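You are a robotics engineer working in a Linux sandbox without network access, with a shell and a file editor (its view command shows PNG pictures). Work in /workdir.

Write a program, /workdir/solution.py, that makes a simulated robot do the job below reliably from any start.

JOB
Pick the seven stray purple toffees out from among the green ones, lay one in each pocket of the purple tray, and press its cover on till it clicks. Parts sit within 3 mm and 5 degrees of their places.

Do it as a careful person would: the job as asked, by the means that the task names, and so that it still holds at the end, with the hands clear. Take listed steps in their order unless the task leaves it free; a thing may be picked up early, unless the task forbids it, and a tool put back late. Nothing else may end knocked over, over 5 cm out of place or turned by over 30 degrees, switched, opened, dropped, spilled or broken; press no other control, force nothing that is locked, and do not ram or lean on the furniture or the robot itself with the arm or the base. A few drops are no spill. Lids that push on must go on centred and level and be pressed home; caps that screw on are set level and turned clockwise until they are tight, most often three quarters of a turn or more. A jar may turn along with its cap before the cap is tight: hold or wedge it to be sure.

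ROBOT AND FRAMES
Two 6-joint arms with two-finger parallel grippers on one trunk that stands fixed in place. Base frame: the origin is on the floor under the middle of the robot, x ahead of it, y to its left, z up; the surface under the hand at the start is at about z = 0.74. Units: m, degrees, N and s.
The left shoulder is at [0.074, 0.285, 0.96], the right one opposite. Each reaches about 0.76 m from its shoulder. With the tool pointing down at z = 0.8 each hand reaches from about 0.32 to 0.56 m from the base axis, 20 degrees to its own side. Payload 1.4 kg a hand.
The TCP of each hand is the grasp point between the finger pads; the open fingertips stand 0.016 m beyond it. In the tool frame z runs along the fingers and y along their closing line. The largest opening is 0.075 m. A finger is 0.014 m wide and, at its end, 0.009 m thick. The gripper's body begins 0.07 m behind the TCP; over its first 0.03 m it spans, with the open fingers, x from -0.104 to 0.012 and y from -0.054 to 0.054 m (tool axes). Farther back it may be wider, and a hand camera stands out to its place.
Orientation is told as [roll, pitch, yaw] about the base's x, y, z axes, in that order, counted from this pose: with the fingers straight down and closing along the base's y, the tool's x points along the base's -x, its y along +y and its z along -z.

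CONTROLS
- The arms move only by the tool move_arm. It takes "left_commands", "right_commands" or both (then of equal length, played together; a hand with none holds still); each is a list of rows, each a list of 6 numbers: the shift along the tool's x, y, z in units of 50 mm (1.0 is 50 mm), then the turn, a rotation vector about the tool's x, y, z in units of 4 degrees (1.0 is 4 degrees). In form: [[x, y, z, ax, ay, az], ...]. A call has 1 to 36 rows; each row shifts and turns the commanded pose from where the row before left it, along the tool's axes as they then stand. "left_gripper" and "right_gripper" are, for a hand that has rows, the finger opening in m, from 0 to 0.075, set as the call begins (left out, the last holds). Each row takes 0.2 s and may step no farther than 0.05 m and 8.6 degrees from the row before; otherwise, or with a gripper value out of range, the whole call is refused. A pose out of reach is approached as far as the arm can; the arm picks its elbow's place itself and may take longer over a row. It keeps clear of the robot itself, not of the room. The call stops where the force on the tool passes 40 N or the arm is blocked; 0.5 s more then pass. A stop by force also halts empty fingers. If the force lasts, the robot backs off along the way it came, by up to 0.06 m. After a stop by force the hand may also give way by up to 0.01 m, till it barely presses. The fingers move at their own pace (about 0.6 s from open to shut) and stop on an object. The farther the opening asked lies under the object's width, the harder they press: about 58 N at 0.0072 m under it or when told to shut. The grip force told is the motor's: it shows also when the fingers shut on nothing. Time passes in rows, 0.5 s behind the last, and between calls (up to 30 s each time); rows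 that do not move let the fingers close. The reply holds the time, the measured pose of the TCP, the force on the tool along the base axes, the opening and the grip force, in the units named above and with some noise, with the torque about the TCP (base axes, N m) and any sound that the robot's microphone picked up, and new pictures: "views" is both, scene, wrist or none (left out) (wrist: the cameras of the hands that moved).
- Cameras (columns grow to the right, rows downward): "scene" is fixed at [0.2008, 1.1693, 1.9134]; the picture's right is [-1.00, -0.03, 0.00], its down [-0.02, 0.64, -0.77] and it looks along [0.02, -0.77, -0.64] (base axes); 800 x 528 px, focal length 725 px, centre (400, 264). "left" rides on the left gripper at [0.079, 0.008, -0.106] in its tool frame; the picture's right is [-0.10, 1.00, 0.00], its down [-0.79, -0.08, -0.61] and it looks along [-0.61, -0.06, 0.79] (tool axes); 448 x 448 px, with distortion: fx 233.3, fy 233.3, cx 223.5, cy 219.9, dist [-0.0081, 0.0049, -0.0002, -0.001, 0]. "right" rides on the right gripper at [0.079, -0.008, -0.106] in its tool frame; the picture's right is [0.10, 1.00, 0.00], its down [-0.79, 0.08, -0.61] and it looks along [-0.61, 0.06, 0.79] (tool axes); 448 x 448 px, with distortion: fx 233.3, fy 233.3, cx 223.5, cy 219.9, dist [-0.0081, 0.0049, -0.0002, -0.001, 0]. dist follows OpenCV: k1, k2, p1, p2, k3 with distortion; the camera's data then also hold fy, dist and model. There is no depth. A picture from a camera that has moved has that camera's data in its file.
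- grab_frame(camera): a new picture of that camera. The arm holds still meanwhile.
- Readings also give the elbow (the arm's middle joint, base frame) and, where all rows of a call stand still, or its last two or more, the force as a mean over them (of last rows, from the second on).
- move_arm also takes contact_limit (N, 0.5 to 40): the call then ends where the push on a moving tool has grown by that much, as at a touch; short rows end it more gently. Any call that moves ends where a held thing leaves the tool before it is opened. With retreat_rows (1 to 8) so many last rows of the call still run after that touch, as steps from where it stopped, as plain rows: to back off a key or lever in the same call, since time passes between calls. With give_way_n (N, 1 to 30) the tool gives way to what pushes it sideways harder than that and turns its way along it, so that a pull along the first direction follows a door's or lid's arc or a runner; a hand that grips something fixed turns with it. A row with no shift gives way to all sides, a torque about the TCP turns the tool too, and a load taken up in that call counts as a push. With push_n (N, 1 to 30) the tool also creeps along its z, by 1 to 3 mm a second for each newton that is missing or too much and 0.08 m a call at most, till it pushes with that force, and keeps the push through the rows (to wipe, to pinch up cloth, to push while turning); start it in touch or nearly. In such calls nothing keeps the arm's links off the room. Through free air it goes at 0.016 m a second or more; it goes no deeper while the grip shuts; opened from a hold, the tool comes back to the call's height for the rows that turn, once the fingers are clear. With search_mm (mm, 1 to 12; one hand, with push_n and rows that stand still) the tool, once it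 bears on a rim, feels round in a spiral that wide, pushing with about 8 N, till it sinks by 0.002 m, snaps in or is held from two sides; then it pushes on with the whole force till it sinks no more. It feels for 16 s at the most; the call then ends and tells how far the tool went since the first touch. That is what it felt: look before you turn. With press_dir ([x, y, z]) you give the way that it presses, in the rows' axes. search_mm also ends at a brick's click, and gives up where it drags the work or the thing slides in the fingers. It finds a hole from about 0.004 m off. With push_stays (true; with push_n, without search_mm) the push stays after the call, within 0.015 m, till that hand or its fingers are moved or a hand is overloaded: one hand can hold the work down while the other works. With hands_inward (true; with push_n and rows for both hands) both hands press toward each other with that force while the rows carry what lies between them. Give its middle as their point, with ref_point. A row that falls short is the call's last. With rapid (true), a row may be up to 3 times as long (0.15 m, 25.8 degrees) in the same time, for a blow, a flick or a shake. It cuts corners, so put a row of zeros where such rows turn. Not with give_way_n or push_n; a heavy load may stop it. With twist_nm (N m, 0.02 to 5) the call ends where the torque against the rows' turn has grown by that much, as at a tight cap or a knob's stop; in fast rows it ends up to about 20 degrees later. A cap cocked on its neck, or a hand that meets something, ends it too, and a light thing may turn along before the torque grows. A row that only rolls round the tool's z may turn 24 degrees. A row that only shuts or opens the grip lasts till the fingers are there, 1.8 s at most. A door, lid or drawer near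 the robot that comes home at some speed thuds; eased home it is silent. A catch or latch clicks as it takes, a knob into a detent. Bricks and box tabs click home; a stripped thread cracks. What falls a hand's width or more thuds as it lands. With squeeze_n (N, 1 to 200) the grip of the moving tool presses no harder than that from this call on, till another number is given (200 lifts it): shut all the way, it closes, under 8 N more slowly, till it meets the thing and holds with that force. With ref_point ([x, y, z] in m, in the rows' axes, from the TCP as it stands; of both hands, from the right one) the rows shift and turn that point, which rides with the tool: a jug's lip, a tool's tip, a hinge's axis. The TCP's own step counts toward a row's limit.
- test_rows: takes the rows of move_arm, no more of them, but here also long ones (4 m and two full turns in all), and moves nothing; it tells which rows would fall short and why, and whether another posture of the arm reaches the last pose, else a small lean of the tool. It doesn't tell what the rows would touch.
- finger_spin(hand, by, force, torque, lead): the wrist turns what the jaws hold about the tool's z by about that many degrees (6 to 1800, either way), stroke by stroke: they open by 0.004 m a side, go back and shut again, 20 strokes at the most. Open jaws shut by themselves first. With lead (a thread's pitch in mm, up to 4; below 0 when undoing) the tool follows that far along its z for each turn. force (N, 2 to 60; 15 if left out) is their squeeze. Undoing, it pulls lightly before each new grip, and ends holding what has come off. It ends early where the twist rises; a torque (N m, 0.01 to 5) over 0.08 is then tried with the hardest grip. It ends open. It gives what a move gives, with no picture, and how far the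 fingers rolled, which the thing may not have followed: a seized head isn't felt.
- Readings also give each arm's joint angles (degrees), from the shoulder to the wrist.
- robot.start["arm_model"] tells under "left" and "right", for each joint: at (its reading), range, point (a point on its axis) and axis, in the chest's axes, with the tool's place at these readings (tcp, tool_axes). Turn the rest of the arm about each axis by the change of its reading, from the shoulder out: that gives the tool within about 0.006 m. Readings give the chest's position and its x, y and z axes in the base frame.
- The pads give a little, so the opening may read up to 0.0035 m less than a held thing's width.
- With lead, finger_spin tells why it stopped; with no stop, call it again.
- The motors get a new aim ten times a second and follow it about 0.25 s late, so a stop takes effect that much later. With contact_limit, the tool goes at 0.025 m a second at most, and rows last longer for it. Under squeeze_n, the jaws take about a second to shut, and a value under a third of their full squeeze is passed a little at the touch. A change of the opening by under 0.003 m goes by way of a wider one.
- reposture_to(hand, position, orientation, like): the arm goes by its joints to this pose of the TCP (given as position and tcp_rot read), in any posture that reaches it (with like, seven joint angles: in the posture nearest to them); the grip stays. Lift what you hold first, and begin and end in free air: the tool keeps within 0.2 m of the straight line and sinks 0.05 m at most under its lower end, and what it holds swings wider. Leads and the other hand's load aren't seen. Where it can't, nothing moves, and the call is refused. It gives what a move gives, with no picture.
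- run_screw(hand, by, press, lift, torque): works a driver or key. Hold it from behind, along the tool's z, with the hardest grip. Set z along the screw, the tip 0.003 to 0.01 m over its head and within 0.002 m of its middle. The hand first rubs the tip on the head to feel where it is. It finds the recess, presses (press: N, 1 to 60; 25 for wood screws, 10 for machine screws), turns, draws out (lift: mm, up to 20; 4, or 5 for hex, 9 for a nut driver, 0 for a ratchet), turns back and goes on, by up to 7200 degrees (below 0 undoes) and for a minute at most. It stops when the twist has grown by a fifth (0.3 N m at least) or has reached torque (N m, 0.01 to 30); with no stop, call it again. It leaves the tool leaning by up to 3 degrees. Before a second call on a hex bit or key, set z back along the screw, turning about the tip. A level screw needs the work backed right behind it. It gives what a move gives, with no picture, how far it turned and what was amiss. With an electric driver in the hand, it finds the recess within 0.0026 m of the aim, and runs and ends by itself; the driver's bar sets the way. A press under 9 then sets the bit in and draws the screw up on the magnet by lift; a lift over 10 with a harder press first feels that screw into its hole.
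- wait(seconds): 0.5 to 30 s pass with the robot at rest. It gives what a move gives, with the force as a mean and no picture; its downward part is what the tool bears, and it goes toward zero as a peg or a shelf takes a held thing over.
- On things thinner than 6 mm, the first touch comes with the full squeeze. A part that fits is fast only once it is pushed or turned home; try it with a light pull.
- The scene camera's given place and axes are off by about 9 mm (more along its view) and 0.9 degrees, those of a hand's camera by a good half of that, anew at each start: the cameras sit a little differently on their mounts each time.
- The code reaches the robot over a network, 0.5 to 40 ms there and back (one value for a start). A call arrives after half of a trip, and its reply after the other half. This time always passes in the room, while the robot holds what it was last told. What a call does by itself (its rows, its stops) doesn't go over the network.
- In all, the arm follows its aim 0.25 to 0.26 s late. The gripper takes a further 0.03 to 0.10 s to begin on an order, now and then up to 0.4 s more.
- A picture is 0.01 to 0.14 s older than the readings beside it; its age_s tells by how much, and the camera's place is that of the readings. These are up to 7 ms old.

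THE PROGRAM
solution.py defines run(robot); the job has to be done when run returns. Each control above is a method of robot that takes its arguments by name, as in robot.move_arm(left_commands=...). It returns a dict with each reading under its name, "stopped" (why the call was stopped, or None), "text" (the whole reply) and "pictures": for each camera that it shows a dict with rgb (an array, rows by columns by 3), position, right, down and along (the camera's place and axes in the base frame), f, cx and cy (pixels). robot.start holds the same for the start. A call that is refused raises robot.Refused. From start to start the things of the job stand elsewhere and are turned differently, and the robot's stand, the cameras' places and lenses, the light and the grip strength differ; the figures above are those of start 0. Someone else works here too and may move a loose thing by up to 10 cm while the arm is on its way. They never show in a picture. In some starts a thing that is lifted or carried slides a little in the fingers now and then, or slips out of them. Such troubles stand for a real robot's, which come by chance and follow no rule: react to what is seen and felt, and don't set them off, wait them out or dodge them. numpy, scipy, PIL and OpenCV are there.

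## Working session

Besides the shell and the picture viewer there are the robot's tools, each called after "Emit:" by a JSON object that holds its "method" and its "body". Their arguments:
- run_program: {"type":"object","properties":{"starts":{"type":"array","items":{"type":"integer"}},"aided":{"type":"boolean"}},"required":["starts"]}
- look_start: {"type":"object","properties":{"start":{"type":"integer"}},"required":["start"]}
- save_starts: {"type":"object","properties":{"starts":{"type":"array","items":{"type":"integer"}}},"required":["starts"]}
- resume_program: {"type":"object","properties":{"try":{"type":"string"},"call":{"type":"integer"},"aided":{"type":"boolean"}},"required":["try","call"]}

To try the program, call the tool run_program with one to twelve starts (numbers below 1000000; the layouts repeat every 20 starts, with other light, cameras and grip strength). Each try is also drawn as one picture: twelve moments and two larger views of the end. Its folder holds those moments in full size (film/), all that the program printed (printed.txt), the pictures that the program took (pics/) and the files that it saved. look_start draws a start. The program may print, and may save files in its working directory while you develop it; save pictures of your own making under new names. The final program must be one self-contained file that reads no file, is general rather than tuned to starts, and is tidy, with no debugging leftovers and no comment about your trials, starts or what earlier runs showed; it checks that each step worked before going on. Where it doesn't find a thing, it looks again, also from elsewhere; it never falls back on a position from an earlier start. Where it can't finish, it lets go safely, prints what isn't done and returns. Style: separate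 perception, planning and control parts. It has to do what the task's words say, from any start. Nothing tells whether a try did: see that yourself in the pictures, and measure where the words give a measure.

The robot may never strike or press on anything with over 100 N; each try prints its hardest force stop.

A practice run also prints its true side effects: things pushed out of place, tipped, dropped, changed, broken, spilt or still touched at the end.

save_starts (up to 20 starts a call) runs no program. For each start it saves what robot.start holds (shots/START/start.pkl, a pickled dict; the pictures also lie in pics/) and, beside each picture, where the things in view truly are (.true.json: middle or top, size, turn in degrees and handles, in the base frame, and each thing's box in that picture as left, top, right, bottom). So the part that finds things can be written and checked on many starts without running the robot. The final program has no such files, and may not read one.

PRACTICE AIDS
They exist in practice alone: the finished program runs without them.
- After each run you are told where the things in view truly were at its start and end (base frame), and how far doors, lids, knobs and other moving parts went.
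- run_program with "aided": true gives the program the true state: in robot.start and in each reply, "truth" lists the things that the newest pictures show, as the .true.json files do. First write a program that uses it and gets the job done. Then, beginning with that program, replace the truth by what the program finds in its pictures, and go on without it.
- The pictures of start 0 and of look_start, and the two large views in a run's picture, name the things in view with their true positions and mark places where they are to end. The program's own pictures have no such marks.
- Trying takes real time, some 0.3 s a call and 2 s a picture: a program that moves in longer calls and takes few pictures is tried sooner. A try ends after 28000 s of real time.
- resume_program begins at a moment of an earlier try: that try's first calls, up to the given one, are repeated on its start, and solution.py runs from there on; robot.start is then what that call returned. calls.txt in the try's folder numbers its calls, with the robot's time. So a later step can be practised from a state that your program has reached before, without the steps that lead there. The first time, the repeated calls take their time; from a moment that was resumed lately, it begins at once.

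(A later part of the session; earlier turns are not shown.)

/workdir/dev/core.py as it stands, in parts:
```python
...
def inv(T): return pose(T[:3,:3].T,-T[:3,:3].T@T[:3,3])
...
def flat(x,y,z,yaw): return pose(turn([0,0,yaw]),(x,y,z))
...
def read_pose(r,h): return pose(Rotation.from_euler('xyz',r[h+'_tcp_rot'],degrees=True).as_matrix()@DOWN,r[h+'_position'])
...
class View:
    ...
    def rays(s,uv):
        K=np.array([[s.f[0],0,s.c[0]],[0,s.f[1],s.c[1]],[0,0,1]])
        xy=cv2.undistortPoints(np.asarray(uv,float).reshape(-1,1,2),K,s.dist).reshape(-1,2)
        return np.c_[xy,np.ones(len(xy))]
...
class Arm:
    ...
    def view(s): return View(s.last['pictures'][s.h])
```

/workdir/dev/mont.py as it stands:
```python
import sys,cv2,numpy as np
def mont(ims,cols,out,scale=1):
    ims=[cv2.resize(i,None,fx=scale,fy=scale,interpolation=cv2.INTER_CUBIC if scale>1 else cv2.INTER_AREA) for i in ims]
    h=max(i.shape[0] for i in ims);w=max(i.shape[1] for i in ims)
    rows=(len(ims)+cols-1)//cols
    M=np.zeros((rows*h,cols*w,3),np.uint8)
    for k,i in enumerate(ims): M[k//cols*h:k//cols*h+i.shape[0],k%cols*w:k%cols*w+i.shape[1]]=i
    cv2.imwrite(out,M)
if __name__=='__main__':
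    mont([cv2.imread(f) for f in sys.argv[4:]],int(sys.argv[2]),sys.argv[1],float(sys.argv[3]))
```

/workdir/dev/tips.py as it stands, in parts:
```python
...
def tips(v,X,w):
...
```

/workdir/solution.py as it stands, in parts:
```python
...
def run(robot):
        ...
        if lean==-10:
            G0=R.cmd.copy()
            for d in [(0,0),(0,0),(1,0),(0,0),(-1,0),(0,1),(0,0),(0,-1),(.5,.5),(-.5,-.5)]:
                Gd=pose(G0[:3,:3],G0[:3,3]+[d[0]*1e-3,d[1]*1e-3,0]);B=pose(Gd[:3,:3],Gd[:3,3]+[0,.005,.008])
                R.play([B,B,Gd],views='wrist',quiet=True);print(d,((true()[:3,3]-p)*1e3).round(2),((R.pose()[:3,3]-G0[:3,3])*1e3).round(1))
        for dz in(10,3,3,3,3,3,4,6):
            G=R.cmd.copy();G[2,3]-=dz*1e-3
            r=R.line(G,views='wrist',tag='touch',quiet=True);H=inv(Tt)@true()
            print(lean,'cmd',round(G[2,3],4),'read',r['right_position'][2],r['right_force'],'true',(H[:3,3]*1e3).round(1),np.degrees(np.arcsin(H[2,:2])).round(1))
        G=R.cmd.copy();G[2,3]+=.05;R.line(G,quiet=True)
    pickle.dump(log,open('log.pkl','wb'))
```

Emit:
{"method": "run_program", "body": {"starts": [15], "aided": true}}

```text
start 15: the program ran to its end; ended at 56 s after 51 calls; force stops 0; side effects: none; picture: runs/005_start15/film.png
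truly, at the start (base frame, m): tasting tray middle [0.287, -0.291, 0.747], turned -88.0 degrees; purple toffee middle [0.254, 0.125, 0.752], turned 176.0 degrees; purple toffee middle [0.258, -0.022, 0.752], turned 172.0 degrees; purple toffee middle [0.345, 0.171, 0.752], turned -7.0 degrees; purple toffee middle [0.336, 0.072, 0.752], turned 138.0 degrees; purple toffee middle [0.349, -0.066, 0.752], turned -79.0 degrees; purple toffee middle [0.415, 0.131, 0.752], turned 13.0 degrees; purple toffee middle [0.438, 0.019, 0.752], turned -173.0 degrees; tray cover middle [0.551, -0.258, 0.765], turned -154.0 degrees; green toffee middle [0.275, 0.026, 0.752], turned -102.0 degrees; green toffee middle [0.258, 0.075, 0.752], turned 81.0 degrees; green toffee middle [0.349, -0.013, 0.752], turned -83.0 degrees; green toffee middle [0.358, 0.024, 0.752], turned 97.0 degrees; low sweet bin middle [0.347, 0.051, 0.765], turned -86.0 degrees; green toffee middle [0.27, -0.084, 0.752], turned 103.0 degrees; green toffee middle [0.329, 0.123, 0.752], turned -92.0 degrees
truly, at the end (base frame, m): tasting tray middle [0.286, -0.291, 0.747], turned -88.0 degrees; purple toffee middle [0.254, 0.125, 0.752], turned 176.0 degrees; purple toffee middle [0.258, -0.022, 0.752], turned 172.0 degrees; purple toffee middle [0.345, 0.171, 0.752], turned -7.0 degrees; purple toffee middle [0.336, 0.072, 0.752], turned 138.0 degrees; purple toffee middle [0.349, -0.066, 0.752], turned -79.0 degrees; purple toffee middle [0.415, 0.131, 0.752], turned 13.0 degrees; purple toffee middle [0.438, 0.019, 0.752], turned -173.0 degrees; tray cover middle [0.551, -0.258, 0.765], turned -154.0 degrees; lollipop sign middle [0.385, 0.34, 0.807], turned -90.0 degrees; stand post middle [0.293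, 0.305, 0.795], turned -90.0 degrees; green toffee middle [0.27, -0.084, 0.752], turned 103.0 degrees; green toffee middle [0.436, -0.078, 0.752], turned -90.0 degrees; parts holder middle [0.338, 0.34, 0.75], turned -90.0 degrees; green toffee middle [0.439, -0.038, 0.752], turned 102.0 degrees; green toffee middle [0.349, -0.013, 0.752], turned -83.0 degrees
[-0.01  0.    0.01 -0.   -0.    0.  ] [ 0.01 -0.06 -0.01  0.06]
0 cmd 0.7672 read 0.7695 [1.0, 0.2, 3.2] true [ 1.  36.8 35.2] [0.5 0.1]
0 cmd 0.7642 read 0.7692 [0.0, -0.1, 7.8] true [ 1.  36.8 35.2] [0.5 0.1]
0 cmd 0.7612 read 0.7693 [-1.0, -0.4, 7.5] true [ 1.  36.8 35.2] [0.5 0.1]
0 cmd 0.7582 read 0.7692 [-1.8, -0.2, 10.2] true [ 1.  36.9 35.2] [0.6 0.1]
0 cmd 0.7552 read 0.7691 [-1.8, -0.5, 12.3] true [ 1.  36.9 35.2] [0.6 0.1]
0 cmd 0.7522 read 0.7689 [-1.9, -1.4, 14.5] true [ 1.  37.  35.2] [0.7 0.1]
0 cmd 0.7482 read 0.7688 [-0.9, -1.5, 18.0] true [ 1.  37.  35.2] [0.9 0.1]
0 cmd 0.7422 read 0.7685 [-3.8, -1.2, 22.7] true [ 1.  37.  35.2] [0.9 0.1]
(0, 0) [ 0.56  2.98 -0.1 ] [0.6 1.2 1.3]
(0, 0) [0.74 2.72 1.64] [0.7 0.9 2.5]
(1, 0) [2.62 2.41 0.75] [2.5 0.5 2.4]
(0, 0) [0.34 3.14 0.95] [0.4 1.  2.2]
(-1, 0) [0.14 3.79 0.72] [-0.1  0.9  1.8]
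(0, 1) [0.69 3.51 1.52] [0.5 1.6 2.9]
(0, 0) [1.63 3.54 2.11] [1.6 1.5 3. ]
(0, -1) [0.93 2.45 0.38] [0.9 0.6 1.8]
(0.5, 0.5) [1.92 3.84 1.05] [2.  2.  2.4]
(-0.5, -0.5) [0.89 2.59 1.01] [1.2 0.7 2.3]
-10 cmd 0.7686 read 0.7715 [-2.1, -0.1, 4.1] true [-2.2 35.6 36.8] [ 9.9 -0.2]
-10 cmd 0.7656 read 0.7717 [-1.5, 0.3, 4.0] true [-2.2 35.6 36.8] [ 9.9 -0.2]
-10 cmd 0.7626 read 0.7714 [-0.9, 0.6, 6.1] true [-2.2 35.7 36.7] [10.  -0.3]
-10 cmd 0.7596 read 0.7712 [-1.7, 0.9, 7.1] true [-2.2 35.7 36.7] [10.1 -0.2]
-10 cmd 0.7566 read 0.7708 [-3.8, 0.1, 12.2] true [-2.2 35.7 36.7] [10.1 -0.2]
-10 cmd 0.7536 read 0.7707 [-2.1, -0.6, 11.1] true [-2.2 35.7 36.7] [10.2 -0.2]
-10 cmd 0.7496 read 0.7705 [-1.7, -0.7, 13.2] true [-2.3 35.7 36.7] [10.2 -0.2]
-10 cmd 0.7436 read 0.7704 [-1.5, -0.8, 17.9] true [-2.2 35.8 36.7] [10.4 -0.2]
-20 cmd 0.7691 read 0.773 [-2.6, -1.0, 4.2] true [ 1.8 37.4 37.5] [19.9 -0.2]
-20 cmd 0.7661 read 0.773 [-1.3, -0.5, 3.7] true [ 1.8 37.4 37.5] [19.9 -0.2]
-20 cmd 0.7631 read 0.7731 [1.1, 0.1, 5.3] true [ 1.8 37.4 37.5] [19.9 -0.2]
-20 cmd 0.7601 read 0.7728 [-2.4, -1.3, 7.6] true [ 1.8 37.5 37.4] [20.1 -0.2]
-20 cmd 0.7571 read 0.7725 [-0.1, -0.3, 8.5] true [ 1.8 37.6 37.4] [20.2 -0.2]
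-20 cmd 0.7541 read 0.7724 [-0.2, -1.9, 9.5] true [ 1.8 37.6 37.4] [20.3 -0.2]
-20 cmd 0.7501 read 0.772 [2.8, -1.8, 10.3] true [ 1.8 37.7 37.4] [20.6 -0.2]
-20 cmd 0.7441 read 0.7717 [1.8, -0.3, 14.0] true [ 1.8 37.8 37.4] [21.  -0.2]
```

```bash
cd /workdir; cat runs/005_start15/printed.txt | head -22; cd dev; python3 -c "
from tips import *
log=pickle.load(open('/workdir/runs/005_start15/log.pkl','rb'))
for tag,k,r,C in log:
    if tag=='tips':
        v=View(r['pictures']['right']);X=inv(read_pose(r,'right'))@v.pose;X[0,3]-=.006;w=r['right_width']
        if w>.02: u=tips(v,X,w);d=v.rays(u);print(w,u.ravel(),np.linalg.norm(d[0]-d[1])*1e3)
"
```

```text
[-0.01  0.    0.01 -0.   -0.    0.  ] [ 0.01 -0.06 -0.01  0.06]
0 cmd 0.7672 read 0.7695 [1.0, 0.2, 3.2] true [ 1.  36.8 35.2] [0.5 0.1]
0 cmd 0.7642 read 0.7692 [0.0, -0.1, 7.8] true [ 1.  36.8 35.2] [0.5 0.1]
0 cmd 0.7612 read 0.7693 [-1.0, -0.4, 7.5] true [ 1.  36.8 35.2] [0.5 0.1]
0 cmd 0.7582 read 0.7692 [-1.8, -0.2, 10.2] true [ 1.  36.9 35.2] [0.6 0.1]
0 cmd 0.7552 read 0.7691 [-1.8, -0.5, 12.3] true [ 1.  36.9 35.2] [0.6 0.1]
0 cmd 0.7522 read 0.7689 [-1.9, -1.4, 14.5] true [ 1.  37.  35.2] [0.7 0.1]
0 cmd 0.7482 read 0.7688 [-0.9, -1.5, 18.0] true [ 1.  37.  35.2] [0.9 0.1]
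0 cmd 0.7422 read 0.7685 [-3.8, -1.2, 22.7] true [ 1.  37.  35.2] [0.9 0.1]
(0, 0) [ 0.56  2.98 -0.1 ] [0.6 1.2 1.3]
(0, 0) [0.74 2.72 1.64] [0.7 0.9 2.5]
(1, 0) [2.62 2.41 0.75] [2.5 0.5 2.4]
(0, 0) [0.34 3.14 0.95] [0.4 1.  2.2]
(-1, 0) [0.14 3.79 0.72] [-0.1  0.9  1.8]
(0, 1) [0.69 3.51 1.52] [0.5 1.6 2.9]
(0, 0) [1.63 3.54 2.11] [1.6 1.5 3. ]
(0, -1) [0.93 2.45 0.38] [0.9 0.6 1.8]
(0.5, 0.5) [1.92 3.84 1.05] [2.  2.  2.4]
(-0.5, -0.5) [0.89 2.59 1.01] [1.2 0.7 2.3]
-10 cmd 0.7686 read 0.7715 [-2.1, -0.1, 4.1] true [-2.2 35.6 36.8] [ 9.9 -0.2]
-10 cmd 0.7656 read 0.7717 [-1.5, 0.3, 4.0] true [-2.2 35.6 36.8] [ 9.9 -0.2]
-10 cmd 0.7626 read 0.7714 [-0.9, 0.6, 6.1] true [-2.2 35.7 36.7] [10.  -0.3]
0.0749 [152.45 188.38 292.3  199.75] 601.8236840157134
0.05 [175.41 190.38 270.75 198.12] 410.1434345937129
0.03 [193.84 191.75 253.4  197.25] 256.4503238508641
```

```bash
cd /workdir
cat > dev/p1.py <<'EOF'
"""Sort the purple toffees into the tasting tray and press its cover on.

The joint readings are degrees off and the hand cameras sit loosely, so every
fine step is steered by pictures: outlines of the parts are fitted to the hand
camera's image, and the camera is tied to the tool by finding the fingertips.
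Lengths are in metres and angles in radians unless a name says otherwise.
"""
import cv2
import numpy as np
from scipy.ndimage import map_coordinates
from scipy.spatial.transform import Rotation

MM = 1e-3
DEG = np.pi / 180

TABLE_Z = 0.74
BIN_FLOOR_Z = TABLE_Z + 4 * MM
TOFFEE_HALF = np.array([15.5, 30, 8]) * MM
TRAY_HALF = np.array([101, 85]) * MM
DECK_HALF = np.array([95.7, 80]) * MM
FLANGE_H, POCKET_FLOOR_H, DECK_H = 7 * MM, 8.7 * MM, 14 * MM
POCKET_HALF = np.array([16.5, 31.3]) * MM
POCKETS = np.array([(44 * (i - 1.5), -36) for i in range(4)]
                   + [(44 * (i - 1), 36) for i in range(3)]) * MM

FINGERS_DOWN = np.diag([-1.0, 1.0, -1.0])
FULL_OPENING = 75 * MM
FINGER_REACH, FINGER_HALF_WIDTH = 16 * MM, 7 * MM
SEEN_TIP = np.array([7.5, 1.7, 12.7]) * MM


# ------------------------------------------------------------------ geometry

def rotation(vector):
    return Rotation.from_rotvec(vector).as_matrix()


def rotvec(matrix):
    return Rotation.from_matrix(matrix).as_rotvec()


def pose(rot=np.eye(3), pos=(0, 0, 0)):
    frame = np.eye(4)
    frame[:3, :3], frame[:3, 3] = rot, pos
    return frame


def flat_pose(x, y, z, yaw):
    return pose(rotation([0, 0, yaw]), (x, y, z))


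def inverse(frame):
    return pose(frame[:3, :3].T, -frame[:3, :3].T @ frame[:3, 3])


def transform(frame, points):
    return np.asarray(points) @ frame[:3, :3].T + frame[:3, 3]


def small_move(six):
    return pose(rotation(six[3:]), six[:3])


def shifted(frame, x=0.0, y=0.0, z=0.0):
    return pose(frame[:3, :3], frame[:3, 3] + (x, y, z))


def gap(frame, goal):
    """Shift and turn, along the base axes, that take frame to goal."""
    return np.r_[goal[:3, 3] - frame[:3, 3], rotvec(goal[:3, :3] @ frame[:3, :3].T)]


def moved(frame, six):
    return pose(rotation(six[3:]) @ frame[:3, :3], frame[:3, 3] + six[:3])


def yaw_of(frame):
    return np.arctan2(frame[1, 0], frame[0, 0])


def wrap(angle, period=2 * np.pi):
    return (angle + period / 2) % period - period / 2


def orthonormal(matrix):
    u, _, vt = np.linalg.svd(matrix)
    return u @ vt


def tool_pose(pos, yaw, lean=0.0):
    """Fingers down; a positive lean points them away from the hand's camera."""
    return pose(rotation([0, 0, yaw]) @ rotation([0, -lean, 0]) @ FINGERS_DOWN, pos)


def rectangle_points(half, step, inset):
    """Points along the sides of a rectangle, with their outward normals."""
    points, normals = [], []
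    for normal in np.array([(1.0, 0), (-1, 0), (0, 1), (0, -1)]):
        along = np.array([-normal[1], normal[0]])
        reach = np.abs(along) @ half - inset
        spots = np.linspace(-reach, reach, int(2 * reach / step) + 1)[:, None]
        points.append(normal * half + spots * along)
        normals.append(normal + 0 * spots)
    return np.vstack(points), np.vstack(normals)


def with_z(points, z=0.0):
    return np.concatenate([points, np.broadcast_to(z, points.shape[:-1])[..., None]], axis=-1)


def robust_fit(residuals, information, scale, start=None, rounds=3):
    """Gauss-Newton with a Cauchy loss and a zero-mean prior of the given information."""
    x = np.zeros(len(information)) if start is None else start
    for _ in range(rounds):
        r = residuals(x)
        jac = np.array([residuals(x + step) - r for step in 1e-6 * np.eye(len(x))]).T / 1e-6
        weight = 1 / (1 + (r / scale) ** 2) / max(scale, 0.6) ** 2
        hessian = jac.T @ (jac * weight[:, None]) + information
        x = x - np.linalg.solve(hessian, jac.T @ (weight * r) + information @ x)
    return x, hessian


# ---------------------------------------------------------------- perception

def sample(image, pixels):
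    return map_coordinates(image, [pixels[..., 1], pixels[..., 0]], order=1, cval=np.nan)


class View:
    """A white-balanced picture, scaled so that the table has a brightness of about 1."""

    def __init__(self, picture):
        self.focal = np.array([picture["f"], picture.get("fy", picture["f"])])
        self.centre = np.array([picture["cx"], picture["cy"]])
        self.dist = np.array(picture.get("dist", np.zeros(5)), float)
        axes = np.array([picture["right"], picture["down"], picture["along"]]).T
        self.pose = pose(orthonormal(axes), picture["position"])
        rgb = np.asarray(picture["rgb"], np.float32)
        pixels = rgb[::3, ::3].reshape(-1, 3)
        grey = pixels[np.ptp(pixels, axis=1) < 0.25 * pixels.mean(1)]
        light = grey[grey.mean(1) >= 0.6 * np.percentile(grey.mean(1), 90)]
        self.rgb = rgb / np.median(light, axis=0)
        self.green, self.blue = self.rgb[..., 1], self.rgb[..., 2]
        self.soft = cv2.GaussianBlur(self.rgb, (0, 0), 0.8)
        self.purple = (self.soft[..., 2] - self.soft[..., 1]) / (self.soft.mean(2) + 0.1)

    def project(self, points):
        depth = np.maximum(points[..., 2], 1e-3)
        x, y = points[..., 0] / depth, points[..., 1] / depth
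        k1, k2, p1, p2, k3 = self.dist
        r2 = np.minimum(x * x + y * y, 4)
        gain = 1 + r2 * (k1 + r2 * (k2 + r2 * k3))
        bent = np.stack([x * gain + 2 * p1 * x * y + p2 * (r2 + 2 * x * x),
                         y * gain + p1 * (r2 + 2 * y * y) + 2 * p2 * x * y], -1)
        return bent * self.focal + self.centre

    def edges(self, image, frame, points, normals, radius, along=None):
        """The strongest rise in brightness near each model point, along its normal."""
        along = np.cross([0, 0, 1.0], normals) if along is None else along
        at = self.project(transform(frame, points))
        tangent = self.project(transform(frame, points + MM * along)) - at
        tangent /= np.linalg.norm(tangent, axis=1)[:, None] + 1e-9
        normal = np.c_[-tangent[:, 1], tangent[:, 0]]
        outward = self.project(transform(frame, points + MM * normals)) - at
        normal *= np.sign((normal * outward).sum(1))[:, None]
        steps = np.arange(-radius - 1, radius + 1.01, 0.25)
        line = at[:, None] + steps[None, :, None] * normal[:, None]
        profile = sum(sample(image, line + k * tangent[:, None]) for k in (-0.7, 0, 0.7)) / 3
        rise, steps = np.nan_to_num(profile[:, 8:] - profile[:, :-8]), steps[4:-4]
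        peak = rise.max(1)
        near_peak = np.abs(steps - steps[rise.argmax(1)][:, None]) < 2
        weight = np.clip(rise - peak[:, None] / 2, 0, None) * near_peak
        offset = (weight * steps).sum(1) / (weight.sum(1) + 1e-9)
        peak = peak * np.isfinite(profile).all(1) * (np.abs(offset) < radius - 0.5)
        return at + offset[:, None] * normal, normal, peak


class Matches:
    """Model points paired with the picture's edges."""

    def __init__(self, points, pixels, normals, good):
        self.points, self.pixels, self.normals = points[good], pixels[good], normals[good]
        self.good = good

    def errors(self, view, frame):
        return ((view.project(transform(frame, self.points)) - self.pixels) * self.normals).sum(1)

    def hits(self, view, frame, within=1.0):
        """For every model point, whether an edge was found right at it."""
        hit = self.good.copy()
        hit[self.good] = np.abs(self.errors(view, frame)) < within
        return hit


def match_tray(view, frame, radius):
    eye = inverse(frame)[:3, 3]
    rim, out = rectangle_points(POCKET_HALF, 5 * MM, 5 * MM)
    rim, out = (POCKETS[:, None] + rim).reshape(-1, 2), np.tile(out, (len(POCKETS), 1))
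    wall_shows = ((eye[:2] - rim) * out).sum(1) < 0
    border, away = rectangle_points(TRAY_HALF, 5 * MM, 12 * MM)
    flange, deck, eye_at = np.abs(away) @ TRAY_HALF, np.abs(away) @ DECK_HALF, away @ eye[:2]
    side_shows = eye_at > flange
    deck_hides = ~side_shows & ((deck - eye_at) / (eye[2] - DECK_H) > (flange - eye_at) / (eye[2] - FLANGE_H))
    border = border + away * np.where(deck_hides, deck - flange, 0)[:, None]
    points = np.vstack([with_z(rim, np.where(wall_shows, POCKET_FLOOR_H, DECK_H)),
                        with_z(border, np.where(side_shows, 0, np.where(deck_hides, DECK_H, FLANGE_H)))])
    pixels, normals, rise = view.edges(view.green, frame, points, with_z(np.vstack([-out, away])), radius)
    inside, outside = pixels - 2.5 * normals, pixels + 2.5 * normals
    good = ((rise > 0.1) & (sample(view.purple, inside) > 0.2) & (sample(view.purple, outside) < 0.15)
            & (sample(view.green, outside) > 0.4))
    return Matches(points, pixels, normals, good)


def toffee_outline():
    """Points on the two crimps: halfway up each tooth, and along the crimps' sides."""
    ends = [(x, s * 28.25, 0, 0, s, 0) for s in (-1, 1) for x in np.arange(-13.95, 14, 3.1)]
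    sides = [(s * 15.4, e * y, 0, s, 0, 0) for e in (-1, 1) for s in (-1, 1) for y in (21, 23, 25, 27)]
    table = np.array(ends + sides, float)
    return table[:, :3] * MM, table[:, 3:]


def match_toffee(view, frame, radius):
    points, out = toffee_outline()
    pixels, normals, rise = view.edges(view.blue, frame, points, out, radius)
    inside = pixels - 2.5 * normals
    good = (rise > 0.07) & (sample(view.soft[..., 2], inside) < 0.5) & (sample(view.purple, inside) > 0.1)
    return Matches(points, pixels, normals, good)


def find_fingertips(view, mount, opening):
    """The camera's pose on the tool from where the fingertips show, or None if they are unclear."""
    tips = np.array([SEEN_TIP * (1, side, 1) + (0, side * opening / 2, 0) for side in (-1, 1)])
    zoom, found = 8, []
    for column, row in view.project(transform(inverse(mount), tips)).astype(int):
        patch = cv2.resize(view.green[row - 35:row + 55, column - 35:column + 35], None,
                           fx=zoom, fy=zoom, interpolation=cv2.INTER_CUBIC)
        dark, light = np.percentile(patch, 6), np.median(patch[:20 * zoom])
        count, labels = cv2.connectedComponents((patch < (dark + light) / 2).astype(np.uint8))
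        rows, columns = np.nonzero(labels == np.bincount(labels[-1], minlength=count + 1)[1:].argmax() + 1)
        if light < 1.8 * dark or len(rows) == 0 or rows.min() == 0:
            return None
        point = columns[rows < rows.min() + 1.5 * zoom]
        if np.ptp(point) > 9 * zoom:
            return None
        found.append((column - 35.5 + (point.mean() + 0.5) / zoom, row - 35.5 + rows.min() / zoom))

    def errors(x):
        return (view.project(transform(inverse(moved(mount, x)), tips)) - found).ravel() * 4

    x, _ = robust_fit(errors, np.diag(np.array([30 * MM] * 3 + [1.5 * DEG] * 3) ** -2.0), 2.0, rounds=25)
    plausible = np.abs(x[:3]).max() < 16 * MM and np.abs(x[3:]).max() < 2 * DEG
    return moved(mount, x) if plausible else None


class Eye:
    """A hand's camera, and what it tells about the hand's true tilt and height.

    The reading's error is kept as two tilts in the arm's own vertical plane and a
    height, and is updated by every fit of things that lie flat.
    """

    def __init__(self):
        self.mount = None
        self.error = np.zeros(3)
        self.covariance = np.diag([2.5 * DEG, 2.5 * DEG, 6 * MM]) ** 2
        self.view = self.reading = self.bearing = None

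    def take(self, picture, reading, bearing):
        if self.reading is not None:
            step = gap(self.reading, reading)
            change = min(np.linalg.norm(step[:3]) / 0.2 + np.linalg.norm(step[3:]), 2.0) + 0.12
            self.covariance = self.covariance + np.diag([0.8 * DEG, 0.8 * DEG, 3 * MM]) ** 2 * change ** 2
        self.view, self.reading, self.bearing = View(picture), reading, bearing

    def offset(self, bearing, change=0.0):
        tilt_out, tilt_round, height = self.error + change
        return np.r_[0, 0, height, rotation([0, 0, bearing]) @ (tilt_out, tilt_round, 0)]

    def hand(self, change=0.0):
        return moved(self.reading, self.offset(self.bearing, change))

    def camera(self, change=0.0):
        return self.hand(change) @ self.mount

    def from_above(self, image, centre, reach, z, cell):
        """A square map of the image laid on the plane at height z, with each cell's place."""
        span = np.arange(-round(reach / cell), round(reach / cell) + 1) * cell
        places = np.dstack(np.meshgrid(centre[0] + span, centre[1] + span))
        pixels = self.view.project(transform(inverse(self.camera()), with_z(places, z)))
        return sample(image, pixels).astype(np.float32), places

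    def fit_flat(self, things, radii, spread=10 * MM):
        """Fit (matcher, pose) pairs that lie flat; gives their poses, hits and the error's update."""
        loose = np.tile([spread, spread, spread / 0.1], len(things)) ** -2.0
        information = np.diag(np.r_[0, 0, 0, loose])
        information[:3, :3] = np.linalg.inv(self.covariance)

        def placed(x):
            return [moved(frame, np.r_[dx, dy, 0, 0, 0, turn])
                    for (_, frame), (dx, dy, turn) in zip(things, x[3:].reshape(-1, 3))]

        def seen(x):
            to_camera = inverse(self.camera(x[:3]))
            return [to_camera @ frame for frame in placed(x)]

        def errors(x):
            return np.concatenate([m.errors(self.view, frame) for m, frame in zip(matches, seen(x))])

        x = np.zeros(len(information))
        for radius in radii:
            matches = [match(self.view, frame, radius) for (match, _), frame in zip(things, seen(x))]
            x, hessian = robust_fit(errors, information, radius / 5, x)
        hits = [m.hits(self.view, frame) for m, frame in zip(matches, seen(x))]
        return placed(x), hits, (self.error + x[:3], np.linalg.inv(hessian)[:3, :3])

    def accept(self, update):
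        self.error, self.covariance = update

    def fit_free(self, match, frame, spreads, radii):
        """Fit a thing in all six ways, starting from its pose in the tool's frame."""
        start = inverse(self.mount) @ frame
        x = np.zeros(6)
        for radius in radii:
            matches = match(self.view, start @ small_move(x), radius)
            x, _ = robust_fit(lambda x: matches.errors(self.view, start @ small_move(x)),
                              np.diag(np.asarray(spreads) ** -2.0), radius / 5, x)
        return frame @ small_move(x), matches.hits(self.view, start @ small_move(x))


def template_search(top, places, template, reach, yaws):
    """Best score and yaw at every cell for a template given as a function of its own x and y."""
    cell = places[0, 1, 0] - places[0, 0, 0]
    span = np.arange(-round(reach / cell), round(reach / cell) + 1) * cell
    x, y = np.meshgrid(span, span)
    scores = []
    for yaw in yaws:
        kernel = template(x * np.cos(yaw) + y * np.sin(yaw), y * np.cos(yaw) - x * np.sin(yaw))
        kernel = (kernel / kernel[kernel > 0].sum()).astype(np.float32)
        scores.append(cv2.filter2D(np.nan_to_num(top), -1, kernel, borderType=cv2.BORDER_CONSTANT))
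    return np.max(scores, axis=0), np.asarray(yaws)[np.argmax(scores, axis=0)]


def tray_template(x, y):
    plastic = (np.abs(x) < TRAY_HALF[0]) & (np.abs(y) < TRAY_HALF[1])
    weight = np.where(plastic, 1.0, -1.0 * ((np.abs(x) < TRAY_HALF[0] + 0.02) & (np.abs(y) < TRAY_HALF[1] + 0.02)))
    for px, py in POCKETS:
        weight[(np.abs(x - px) < POCKET_HALF[0]) & (np.abs(y - py) < POCKET_HALF[1])] = -0.7
    return weight


def toffee_template(x, y):
    x, y = np.abs(x) / MM, np.abs(y) / MM
    return np.select([(x < 15) & (y < 18), (x < 15) & (y < 29), (x < 21) & (y < 35)], [0.15, 1.0, -0.6], 0.0)


def tray_colour(view):
    return np.clip(view.purple / 0.3, 0, 1) * np.clip((view.soft[..., 2] - 0.35) / 0.25, 0, 1)


def crimp_colour(view):
    return np.clip((view.purple - 0.08) / 0.17, 0, 1) * np.clip((0.6 - view.soft[..., 2]) / 0.25, 0, 1)


def search_tray(eye, centre, reach):
    top, places = eye.from_above(tray_colour(eye.view), centre, reach + 0.14, TABLE_Z + 0.012, 3 * MM)
    score, yaw = template_search(top, places, tray_template, 0.16, np.arange(0, 360, 4) * DEG)
    best = np.unravel_index(score.argmax(), score.shape)
    return flat_pose(*places[best], TABLE_Z, yaw[best]) if score[best] > 0.25 else None


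def search_toffees(eye, centre, reach, z):
    top, places = eye.from_above(crimp_colour(eye.view), centre, reach + 0.04, z, 2 * MM)
    score, yaw = template_search(top, places, toffee_template, 0.042, np.arange(0, 180, 6) * DEG)
    score[np.linalg.norm(places - centre[:2], axis=2) > reach] = 0
    found = []
    while score.max() > 0.5 and len(found) < 12:
        best = np.unravel_index(score.argmax(), score.shape)
        found.append(flat_pose(*places[best], z, yaw[best]))
        local = transform(inverse(found[-1]), with_z(places, z))
        score[(np.abs(local[..., 0]) < 0.027) & (np.abs(local[..., 1]) < 0.05)] = 0
    return found
EOF
cat > dev/p2.py <<'EOF'


# ------------------------------------------------------------------ planning

class Kinematics:
    """The arm's joints as the robot describes them."""

    def __init__(self, start, side):
        model = start["arm_model"][side]
        self.used = [i for i, axis in enumerate(model["axis"]) if np.any(axis)]
        chest = pose(np.array(start["chest axes"]).T, start["chest position"])
        self.at = np.array(model["at"])[self.used] * DEG
        self.limits = np.array(model["range"])[self.used] * DEG + (3 * DEG, -3 * DEG)
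        self.limits[2, 0] = max(self.limits[2, 0], 25 * DEG)
        self.points = transform(chest, np.array(model["point"])[self.used])
        axes = np.array(model["axis"])[self.used] @ chest[:3, :3].T
        self.axes = axes / np.linalg.norm(axes, axis=1)[:, None]
        self.tool = chest @ pose(orthonormal(np.array(model["tool_axes"]).T), model["tcp"])

    def bearing(self, pos):
        return np.arctan2(pos[1] - self.points[0, 1], pos[0] - self.points[0, 0])

    def forward(self, joints):
        frame, points, axes = np.eye(4), [], []
        for turn, point, axis in zip(rotation(self.axes * (joints - self.at)[:, None]), self.points, self.axes):
            points.append(transform(frame, point))
            axes.append(frame[:3, :3] @ axis)
            frame = frame @ pose(turn, point - turn @ point)
        frame = frame @ self.tool
        return frame, np.vstack([np.cross(axes, frame[:3, 3] - points).T, np.transpose(axes)])

    def solve(self, goal):
        """Joint angles that reach the goal with some room to spare, or None."""
        bearing = self.bearing(goal[:3, 3])
        roll = wrap(bearing - yaw_of(goal @ pose(FINGERS_DOWN)))
        joints = np.array([bearing * np.sign(self.axes[0, 2]), 0.6, 1.7, 0.9, np.pi / 2,
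                           -roll * np.sign(self.axes[5] @ self.tool[:3, 2]) * -1])
        weight = np.array([1, 1, 1, 0.2, 0.2, 0.2])
        for _ in range(25):
            joints = np.clip(joints, *self.limits.T)
            frame, jac = self.forward(joints)
            error, jac = weight * gap(frame, goal), jac * weight[:, None]
            if np.linalg.norm(error) < 2e-5:
                return joints
            step = np.linalg.solve(jac.T @ jac + 1e-5 * np.eye(6), jac.T @ error)
            joints = joints + step * min(1, 0.5 / np.abs(step).max())
        return None


def grip_on(yaw_flip, lean, tip_height, along=0.0):
    """The tool's pose in the frame of a thing that is gripped across its x axis.

    tip_height is how far the fingers' lowest corner stays above the thing's origin.
    """
    drop = FINGER_REACH * np.cos(lean) + FINGER_HALF_WIDTH * abs(np.sin(lean))
    heading = -1 if yaw_flip else 1
    return tool_pose((0, along - heading * 0.01 * np.sin(lean), tip_height + drop), heading * np.pi / 2, lean)


# ------------------------------------------------------------------- control

class Hand:
    """Moves one arm, in poses as the eye believes them to be."""

    def __init__(self, robot, side):
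        self.robot, self.side = robot, side
        self.arm = Kinematics(robot.start, side)
        self.eye = Eye()
        self.reply = robot.start
        self.command = self.reading()
        self.interrupted = False

    def reading(self):
        turn = Rotation.from_euler("xyz", self.reply[self.side + "_tcp_rot"], degrees=True).as_matrix()
        return pose(turn @ FINGERS_DOWN, self.reply[self.side + "_position"])

    def opening(self):
        return self.reply[self.side + "_width"]

    def pose(self):
        reading = self.reading()
        return moved(reading, self.eye.offset(self.arm.bearing(reading[:3, 3])))

    def as_read(self, goal):
        return moved(goal, -self.eye.offset(self.arm.bearing(goal[:3, 3])))

    def reaches(self, *goals):
        return all(self.arm.solve(self.as_read(goal)) is not None for goal in goals)

    def play(self, path, opening=None, rest=0, look=True, **options):
        """Run through the commanded poses, then take a picture."""
        rows = []
        for before, after in zip([self.command] + path, path):
            step = inverse(before) @ after
            rows.append(np.r_[step[:3, 3] / 0.05, rotvec(step[:3, :3]) / (4 * DEG)].tolist())
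        options[self.side + "_commands"] = rows + [[0.0] * 6] * rest
        if opening is not None:
            options[self.side + "_gripper"] = float(opening)
        self.reply = self.robot.move_arm(views="wrist" if look else "none", **options)
        self.interrupted = bool(self.reply["stopped"]) or any("out of reach" in key for key in self.reply)
        if self.interrupted:
            self.command = self.reading()
        elif path:
            self.command = path[-1]
        if look:
            reading = self.reading()
            self.eye.take(self.reply["pictures"][self.side], reading, self.arm.bearing(reading[:3, 3]))

    def straight(self, command, step=0.035, **options):
        way = gap(self.command, command)
        count = int(max(np.linalg.norm(way[:3]) / step, np.linalg.norm(way[3:]) / (7 * DEG))) + 1
        self.play([moved(self.command, way * (i + 1) / count) for i in range(count)], **options)

    def go(self, goal, **options):
        self.straight(self.as_read(goal), **options)

    def nudge(self, six, **options):
        self.straight(moved(self.command, np.asarray(six, float)), **options)

    def grip(self, opening, **options):
        self.play([], opening=opening, rest=options.pop("rest", 2), **options)

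    def swing(self, goal, **options):
        """Go by the joints, which keeps clear of their limits, and never dip below the ends."""
        command = self.as_read(goal)
        first = np.array(self.reply[self.side + "_joint angles"])[self.arm.used] * DEG
        last = self.arm.solve(command)
        if last is None:
            return self.straight(command, **options)
        lowest = min(self.command[2, 3], command[2, 3])
        fine = [self.arm.forward(first + (last - first) * share)[0] for share in np.linspace(0, 1, 41)]
        ways = np.array([gap(a, b) for a, b in zip(fine, fine[1:])])
        count = int(40 * max(np.linalg.norm(ways[:, :3], axis=1).max() / 0.036,
                             np.linalg.norm(ways[:, 3:], axis=1).max() / (7 * DEG))) + 1
        path = [self.arm.forward(first + (last - first) * i / count)[0] for i in range(1, count)]
        path = [shifted(frame, z=max(lowest - frame[2, 3], 0)) for frame in path] + [command]
        while len(path) > 30:
            self.play(path[:30], look=False)
            if self.interrupted:
                return self.grip(None, rest=1)
            path = path[30:]
        self.play(path, **options)
EOF
cat > dev/harness.py <<'EOF'


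import pickle as _pk, traceback as _tb
class _Spy:
    def __init__(s,r): s._r=r; s.start=r.start; s.Refused=r.Refused; s.log=[('start',{},r.start,'')]
    def __getattr__(s,n):
        f=getattr(s._r,n)
        def g(*a,**k):
            r=f(*a,**k); who='>'.join(x.name for x in _tb.extract_stack()[:-1] if x.filename==g.__code__.co_filename and x.name not in('run','play','straight'))
            s.log.append((n,k,r,who)); h='left' if 'left_commands' in k else 'right'
            if n!='test_rows' and h+'_position' in r:
                _tr.append(f"{len(s.log)-1} {r['time']} {who} {h[0]} {r[h+'_position']} {r[h+'_tcp_rot']} F{r[h+'_force']} w{r[h+'_width']} g{r[h+'_grasp_force']} {r['stopped'] or ''} {[(a,v) for a,v in r.items() if 'reach' in a or 'sound' in a or 'hear' in a] or ''}")
            return r
        return g
_tr=[]
def dbg(*a): _tr.append('   # '+' '.join(str(np.round(x,2)) if isinstance(x,(np.ndarray,float)) else str(x) for x in a))
_run=run
def run(robot):
    spy=_Spy(robot); np.set_printoptions(suppress=True,linewidth=200)
    try: _run(spy)
    finally:
        _pk.dump(spy.log,open('log.pkl','wb')); open('trace.txt','w').write('\n'.join(_tr)+'\n')
EOF
cat > dev/e5.py <<'EOF'

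def mm(six): return np.r_[six[:3]/MM,six[3:]/DEG]
def run(robot):
    L,R=Hand(robot,'left'),Hand(robot,'right')
    L.swing(tool_pose((.28,.4,.98),0),look=False)
    R.swing(tool_pose((.45,-.2,.93),0,20*DEG))
    e=R.eye; e.mount=find_fingertips(e.view,inverse(e.reading)@e.view.pose,R.opening()); dbg('mount',e.mount[:3,3]/MM)
    R.swing(tool_pose((.28,-.29,.92),0,-20*DEG))
    tray=search_tray(e,(.28,-.3),.2)
    (tray,),h,u=e.fit_flat([(match_tray,tray)],(10,6,4,3,2.5)); e.accept(u); dbg('tray',tray[:3,3]/MM,yaw_of(tray)/DEG,h[0].mean(),e.error/[DEG,DEG,MM])
    for k,(pocket,off) in enumerate([(4,(0,0)),(5,(2,0)),(6,(0,2.5))]):
        R.swing(tool_pose((.31,-.03,.90),50*DEG,-5*DEG),opening=.041)
        T=search_toffees(e,np.array([.32,0]),.2,.752)
        T,h,u=e.fit_flat([(match_toffee,t) for t in T],(6,4,3,2.5)); e.accept(u)
        for t,x in zip(T,h): dbg('toffee',t[:3,3]/MM,yaw_of(t)/DEG,x.mean())
        dbg(e.error/[DEG,DEG,MM])
        t=min(T,key=lambda t:np.hypot(t[0,3]-.06,t[1,3]+.3))
        flip=abs(wrap(yaw_of(t)+np.pi/2-R.arm.bearing(t[:3,3])))>np.pi/2
        g=grip_on(flip,-10*DEG,-4*MM)
        for i,up in enumerate((.05,.018,.018,.018)):
            G=shifted(t@g,z=up)
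            if i==0:R.swing(G)
            elif i==1:R.go(G)
            else:R.nudge(gap(R.pose(),G))
            (t,),h,u=e.fit_flat([(match_toffee,t)],(8,5,3,2.5)); e.accept(u)
            dbg('hover',mm(gap(R.pose(),shifted(t@g,z=up))),h[0].mean(),e.error/[DEG,DEG,MM])
        for i in range(2):
            R.nudge(gap(R.pose(),t@g),step=.01)
            (t,),h,u=e.fit_flat([(match_toffee,t)],(5,3,2.5)); e.accept(u)
            dbg('down',mm(gap(R.pose(),t@g)),h[0].mean(),e.error/[DEG,DEG,MM])
        held=held0=inverse(R.pose())@t
        def hold():
            f,h=e.fit_free(match_toffee,held,[1*MM,5*MM,3*MM,4*DEG,2*DEG,3*DEG],(6,4,3,2.5))
            dbg('held',f[:3,3]/MM,mm(gap(np.eye(4),inverse(held0)@f)),h.mean());return f
        R.grip(0,squeeze_n=20,rest=6);hold()
        R.nudge([0,0,.07,0,0,0],step=.02);held=hold()
        def goal(up):
            P=tray@pose(pos=(*(POCKETS[pocket]+np.array(off)*MM),POCKET_FLOOR_H+.008+up))
            return min((P@flat_pose(0,0,0,a)@inverse(held) for a in(0,np.pi)),key=lambda G:G[0,0])
        def see(up):
            nonlocal tray,held
            (tray,),h,u=e.fit_flat([(match_tray,tray)],(10,6,4,3,2.5) if up>.02 else (4,3,2.5)); e.accept(u);held=hold()
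            d=gap(R.pose(),goal(up));dbg('place',mm(d),h[0].mean(),e.error/[DEG,DEG,MM]);return d
        R.swing(goal(.07));see(.07)
        R.go(goal(.015));d=see(.015)
        R.nudge(gap(R.pose(),goal(.008)))
        for i in range(8):
            d=see(.008)
            if np.abs(d[:2]).max()<.5*MM and abs(d[2])<1.5*MM:break
            R.nudge(d*.8)
        for i in range(3):
            R.nudge([0,0,-.004,0,0,0]);see(0)
        R.grip(R.opening()+.007,rest=3);see(0)
        R.nudge([0,0,.05,0,0,0],step=.02)
        R.swing(tool_pose(transform(tray,[0,0,.11]),0,-25*DEG))
EOF
cat > dev/mk.sh <<'EOF'
#!/bin/bash
cd /workdir; cat dev/p1.py dev/p2.py ${1:-dev/p3.py} dev/harness.py > solution.py; cp solution.py dev/sol.py; python3 -m py_compile solution.py
EOF
chmod +x dev/mk.sh; dev/mk.sh dev/e5.py; cd dev; python3 -c "
from sol import *
import pickle
st=pickle.load(open('../shots/0/start.pkl','rb'))
for h in('left','right'):
    K=Kinematics(st,h)
    for yaw in(-60,0,60):
        q=K.solve(tool_pose((.3,.3 if h=='left' else -.3,.8),yaw*DEG));print(h,yaw,None if q is None else (q/DEG).round(), -wrap(0-yaw*DEG)*np.sign(K.axes[5]@K.tool[:3,2])*-1/DEG)
"
```

```text
left -60 [  8.  14. 134.  32.  90. -52.] -59.99999999999998
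left 0 [ -0.  17. 129.  33.  90.  -0.] -0.0
left 60 [ -8.  14. 134.  32.  90.  52.] 59.99999999999998
right -60 [ -8.  14. 134.  32.  90.  52.] 59.99999999999998
right 0 [  0.  17. 129.  33.  90.   0.] 0.0
right 60 [  8.  14. 134.  32.  90. -52.] -59.99999999999998
```

```bash
cd /workdir; sed -i 's/-roll \* np.sign(self.axes\[5\] @ self.tool\[:3, 2\]) \* -1\])/roll * np.sign(self.axes[5] @ self.tool[:3, 2])])/' dev/p2.py; dev/mk.sh dev/e5.py
```

```text
(no output)
```

Emit:
{"method": "run_program", "body": {"starts": [0]}}

```text
start 0: the program ran to its end; ended at 104 s after 81 calls; force stops 1, the hardest at 44 N; side effects: none; picture: runs/006_start0/film.png
truly, at the start (base frame, m): tasting tray middle [0.266, -0.291, 0.747], turned -78.0 degrees; purple toffee middle [0.201, 0.111, 0.752], turned -176.0 degrees; purple toffee middle [0.226, -0.034, 0.752], turned 180.0 degrees; purple toffee middle [0.285, 0.169, 0.752], turned 1.0 degrees; purple toffee middle [0.29, 0.069, 0.752], turned 146.0 degrees; purple toffee middle [0.323, -0.065, 0.752], turned -71.0 degrees; purple toffee middle [0.36, 0.139, 0.752], turned 21.0 degrees; purple toffee middle [0.398, 0.032, 0.752], turned -165.0 degrees; tray cover middle [0.484, -0.272, 0.765], turned -82.0 degrees; green toffee middle [0.236, 0.015, 0.752], turned -94.0 degrees; green toffee middle [0.319, 0.025, 0.752], turned 105.0 degrees; green toffee middle [0.315, -0.012, 0.752], turned -75.0 degrees; low sweet bin middle [0.303, 0.051, 0.765], turned -78.0 degrees; green toffee middle [0.212, 0.061, 0.752], turned 89.0 degrees; green toffee middle [0.276, 0.119, 0.752], turned -84.0 degrees; green toffee middle [0.367, 0.086, 0.752], turned -65.0 degrees
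truly, at the end (base frame, m): tasting tray middle [0.266, -0.291, 0.747], turned -78.0 degrees; purple toffee middle [0.201, 0.111, 0.752], turned -176.0 degrees; purple toffee middle [0.294, -0.239, 0.754], turned 101.0 degrees; purple toffee middle [0.285, 0.169, 0.752], turned 1.0 degrees; purple toffee middle [0.29, 0.069, 0.752], turned 146.0 degrees; purple toffee middle [0.303, -0.285, 0.754], turned -78.0 degrees; purple toffee middle [0.36, 0.139, 0.752], turned 21.0 degrees; purple toffee middle [0.398, 0.032, 0.752], turned -165.0 degrees; tray cover middle [0.484, -0.272, 0.765], turned -82.0 degrees; stand post middle [0.293, 0.375, 0.795], turned -90.0 degrees; lollipop sign middle [0.385, 0.34, 0.807], turned -90.0 degrees; stand post middle [0.293, 0.305, 0.795], turned -90.0 degrees; green toffee middle [0.247, -0.094, 0.752], turned 111.0 degrees; parts holder middle [0.338, 0.34, 0.75], turned -90.0 degrees; stand base middle [0.318, 0.565, 0.753], turned -90.0 degrees; green toffee middle [0.41, -0.065, 0.752], turned -82.0 degrees
```

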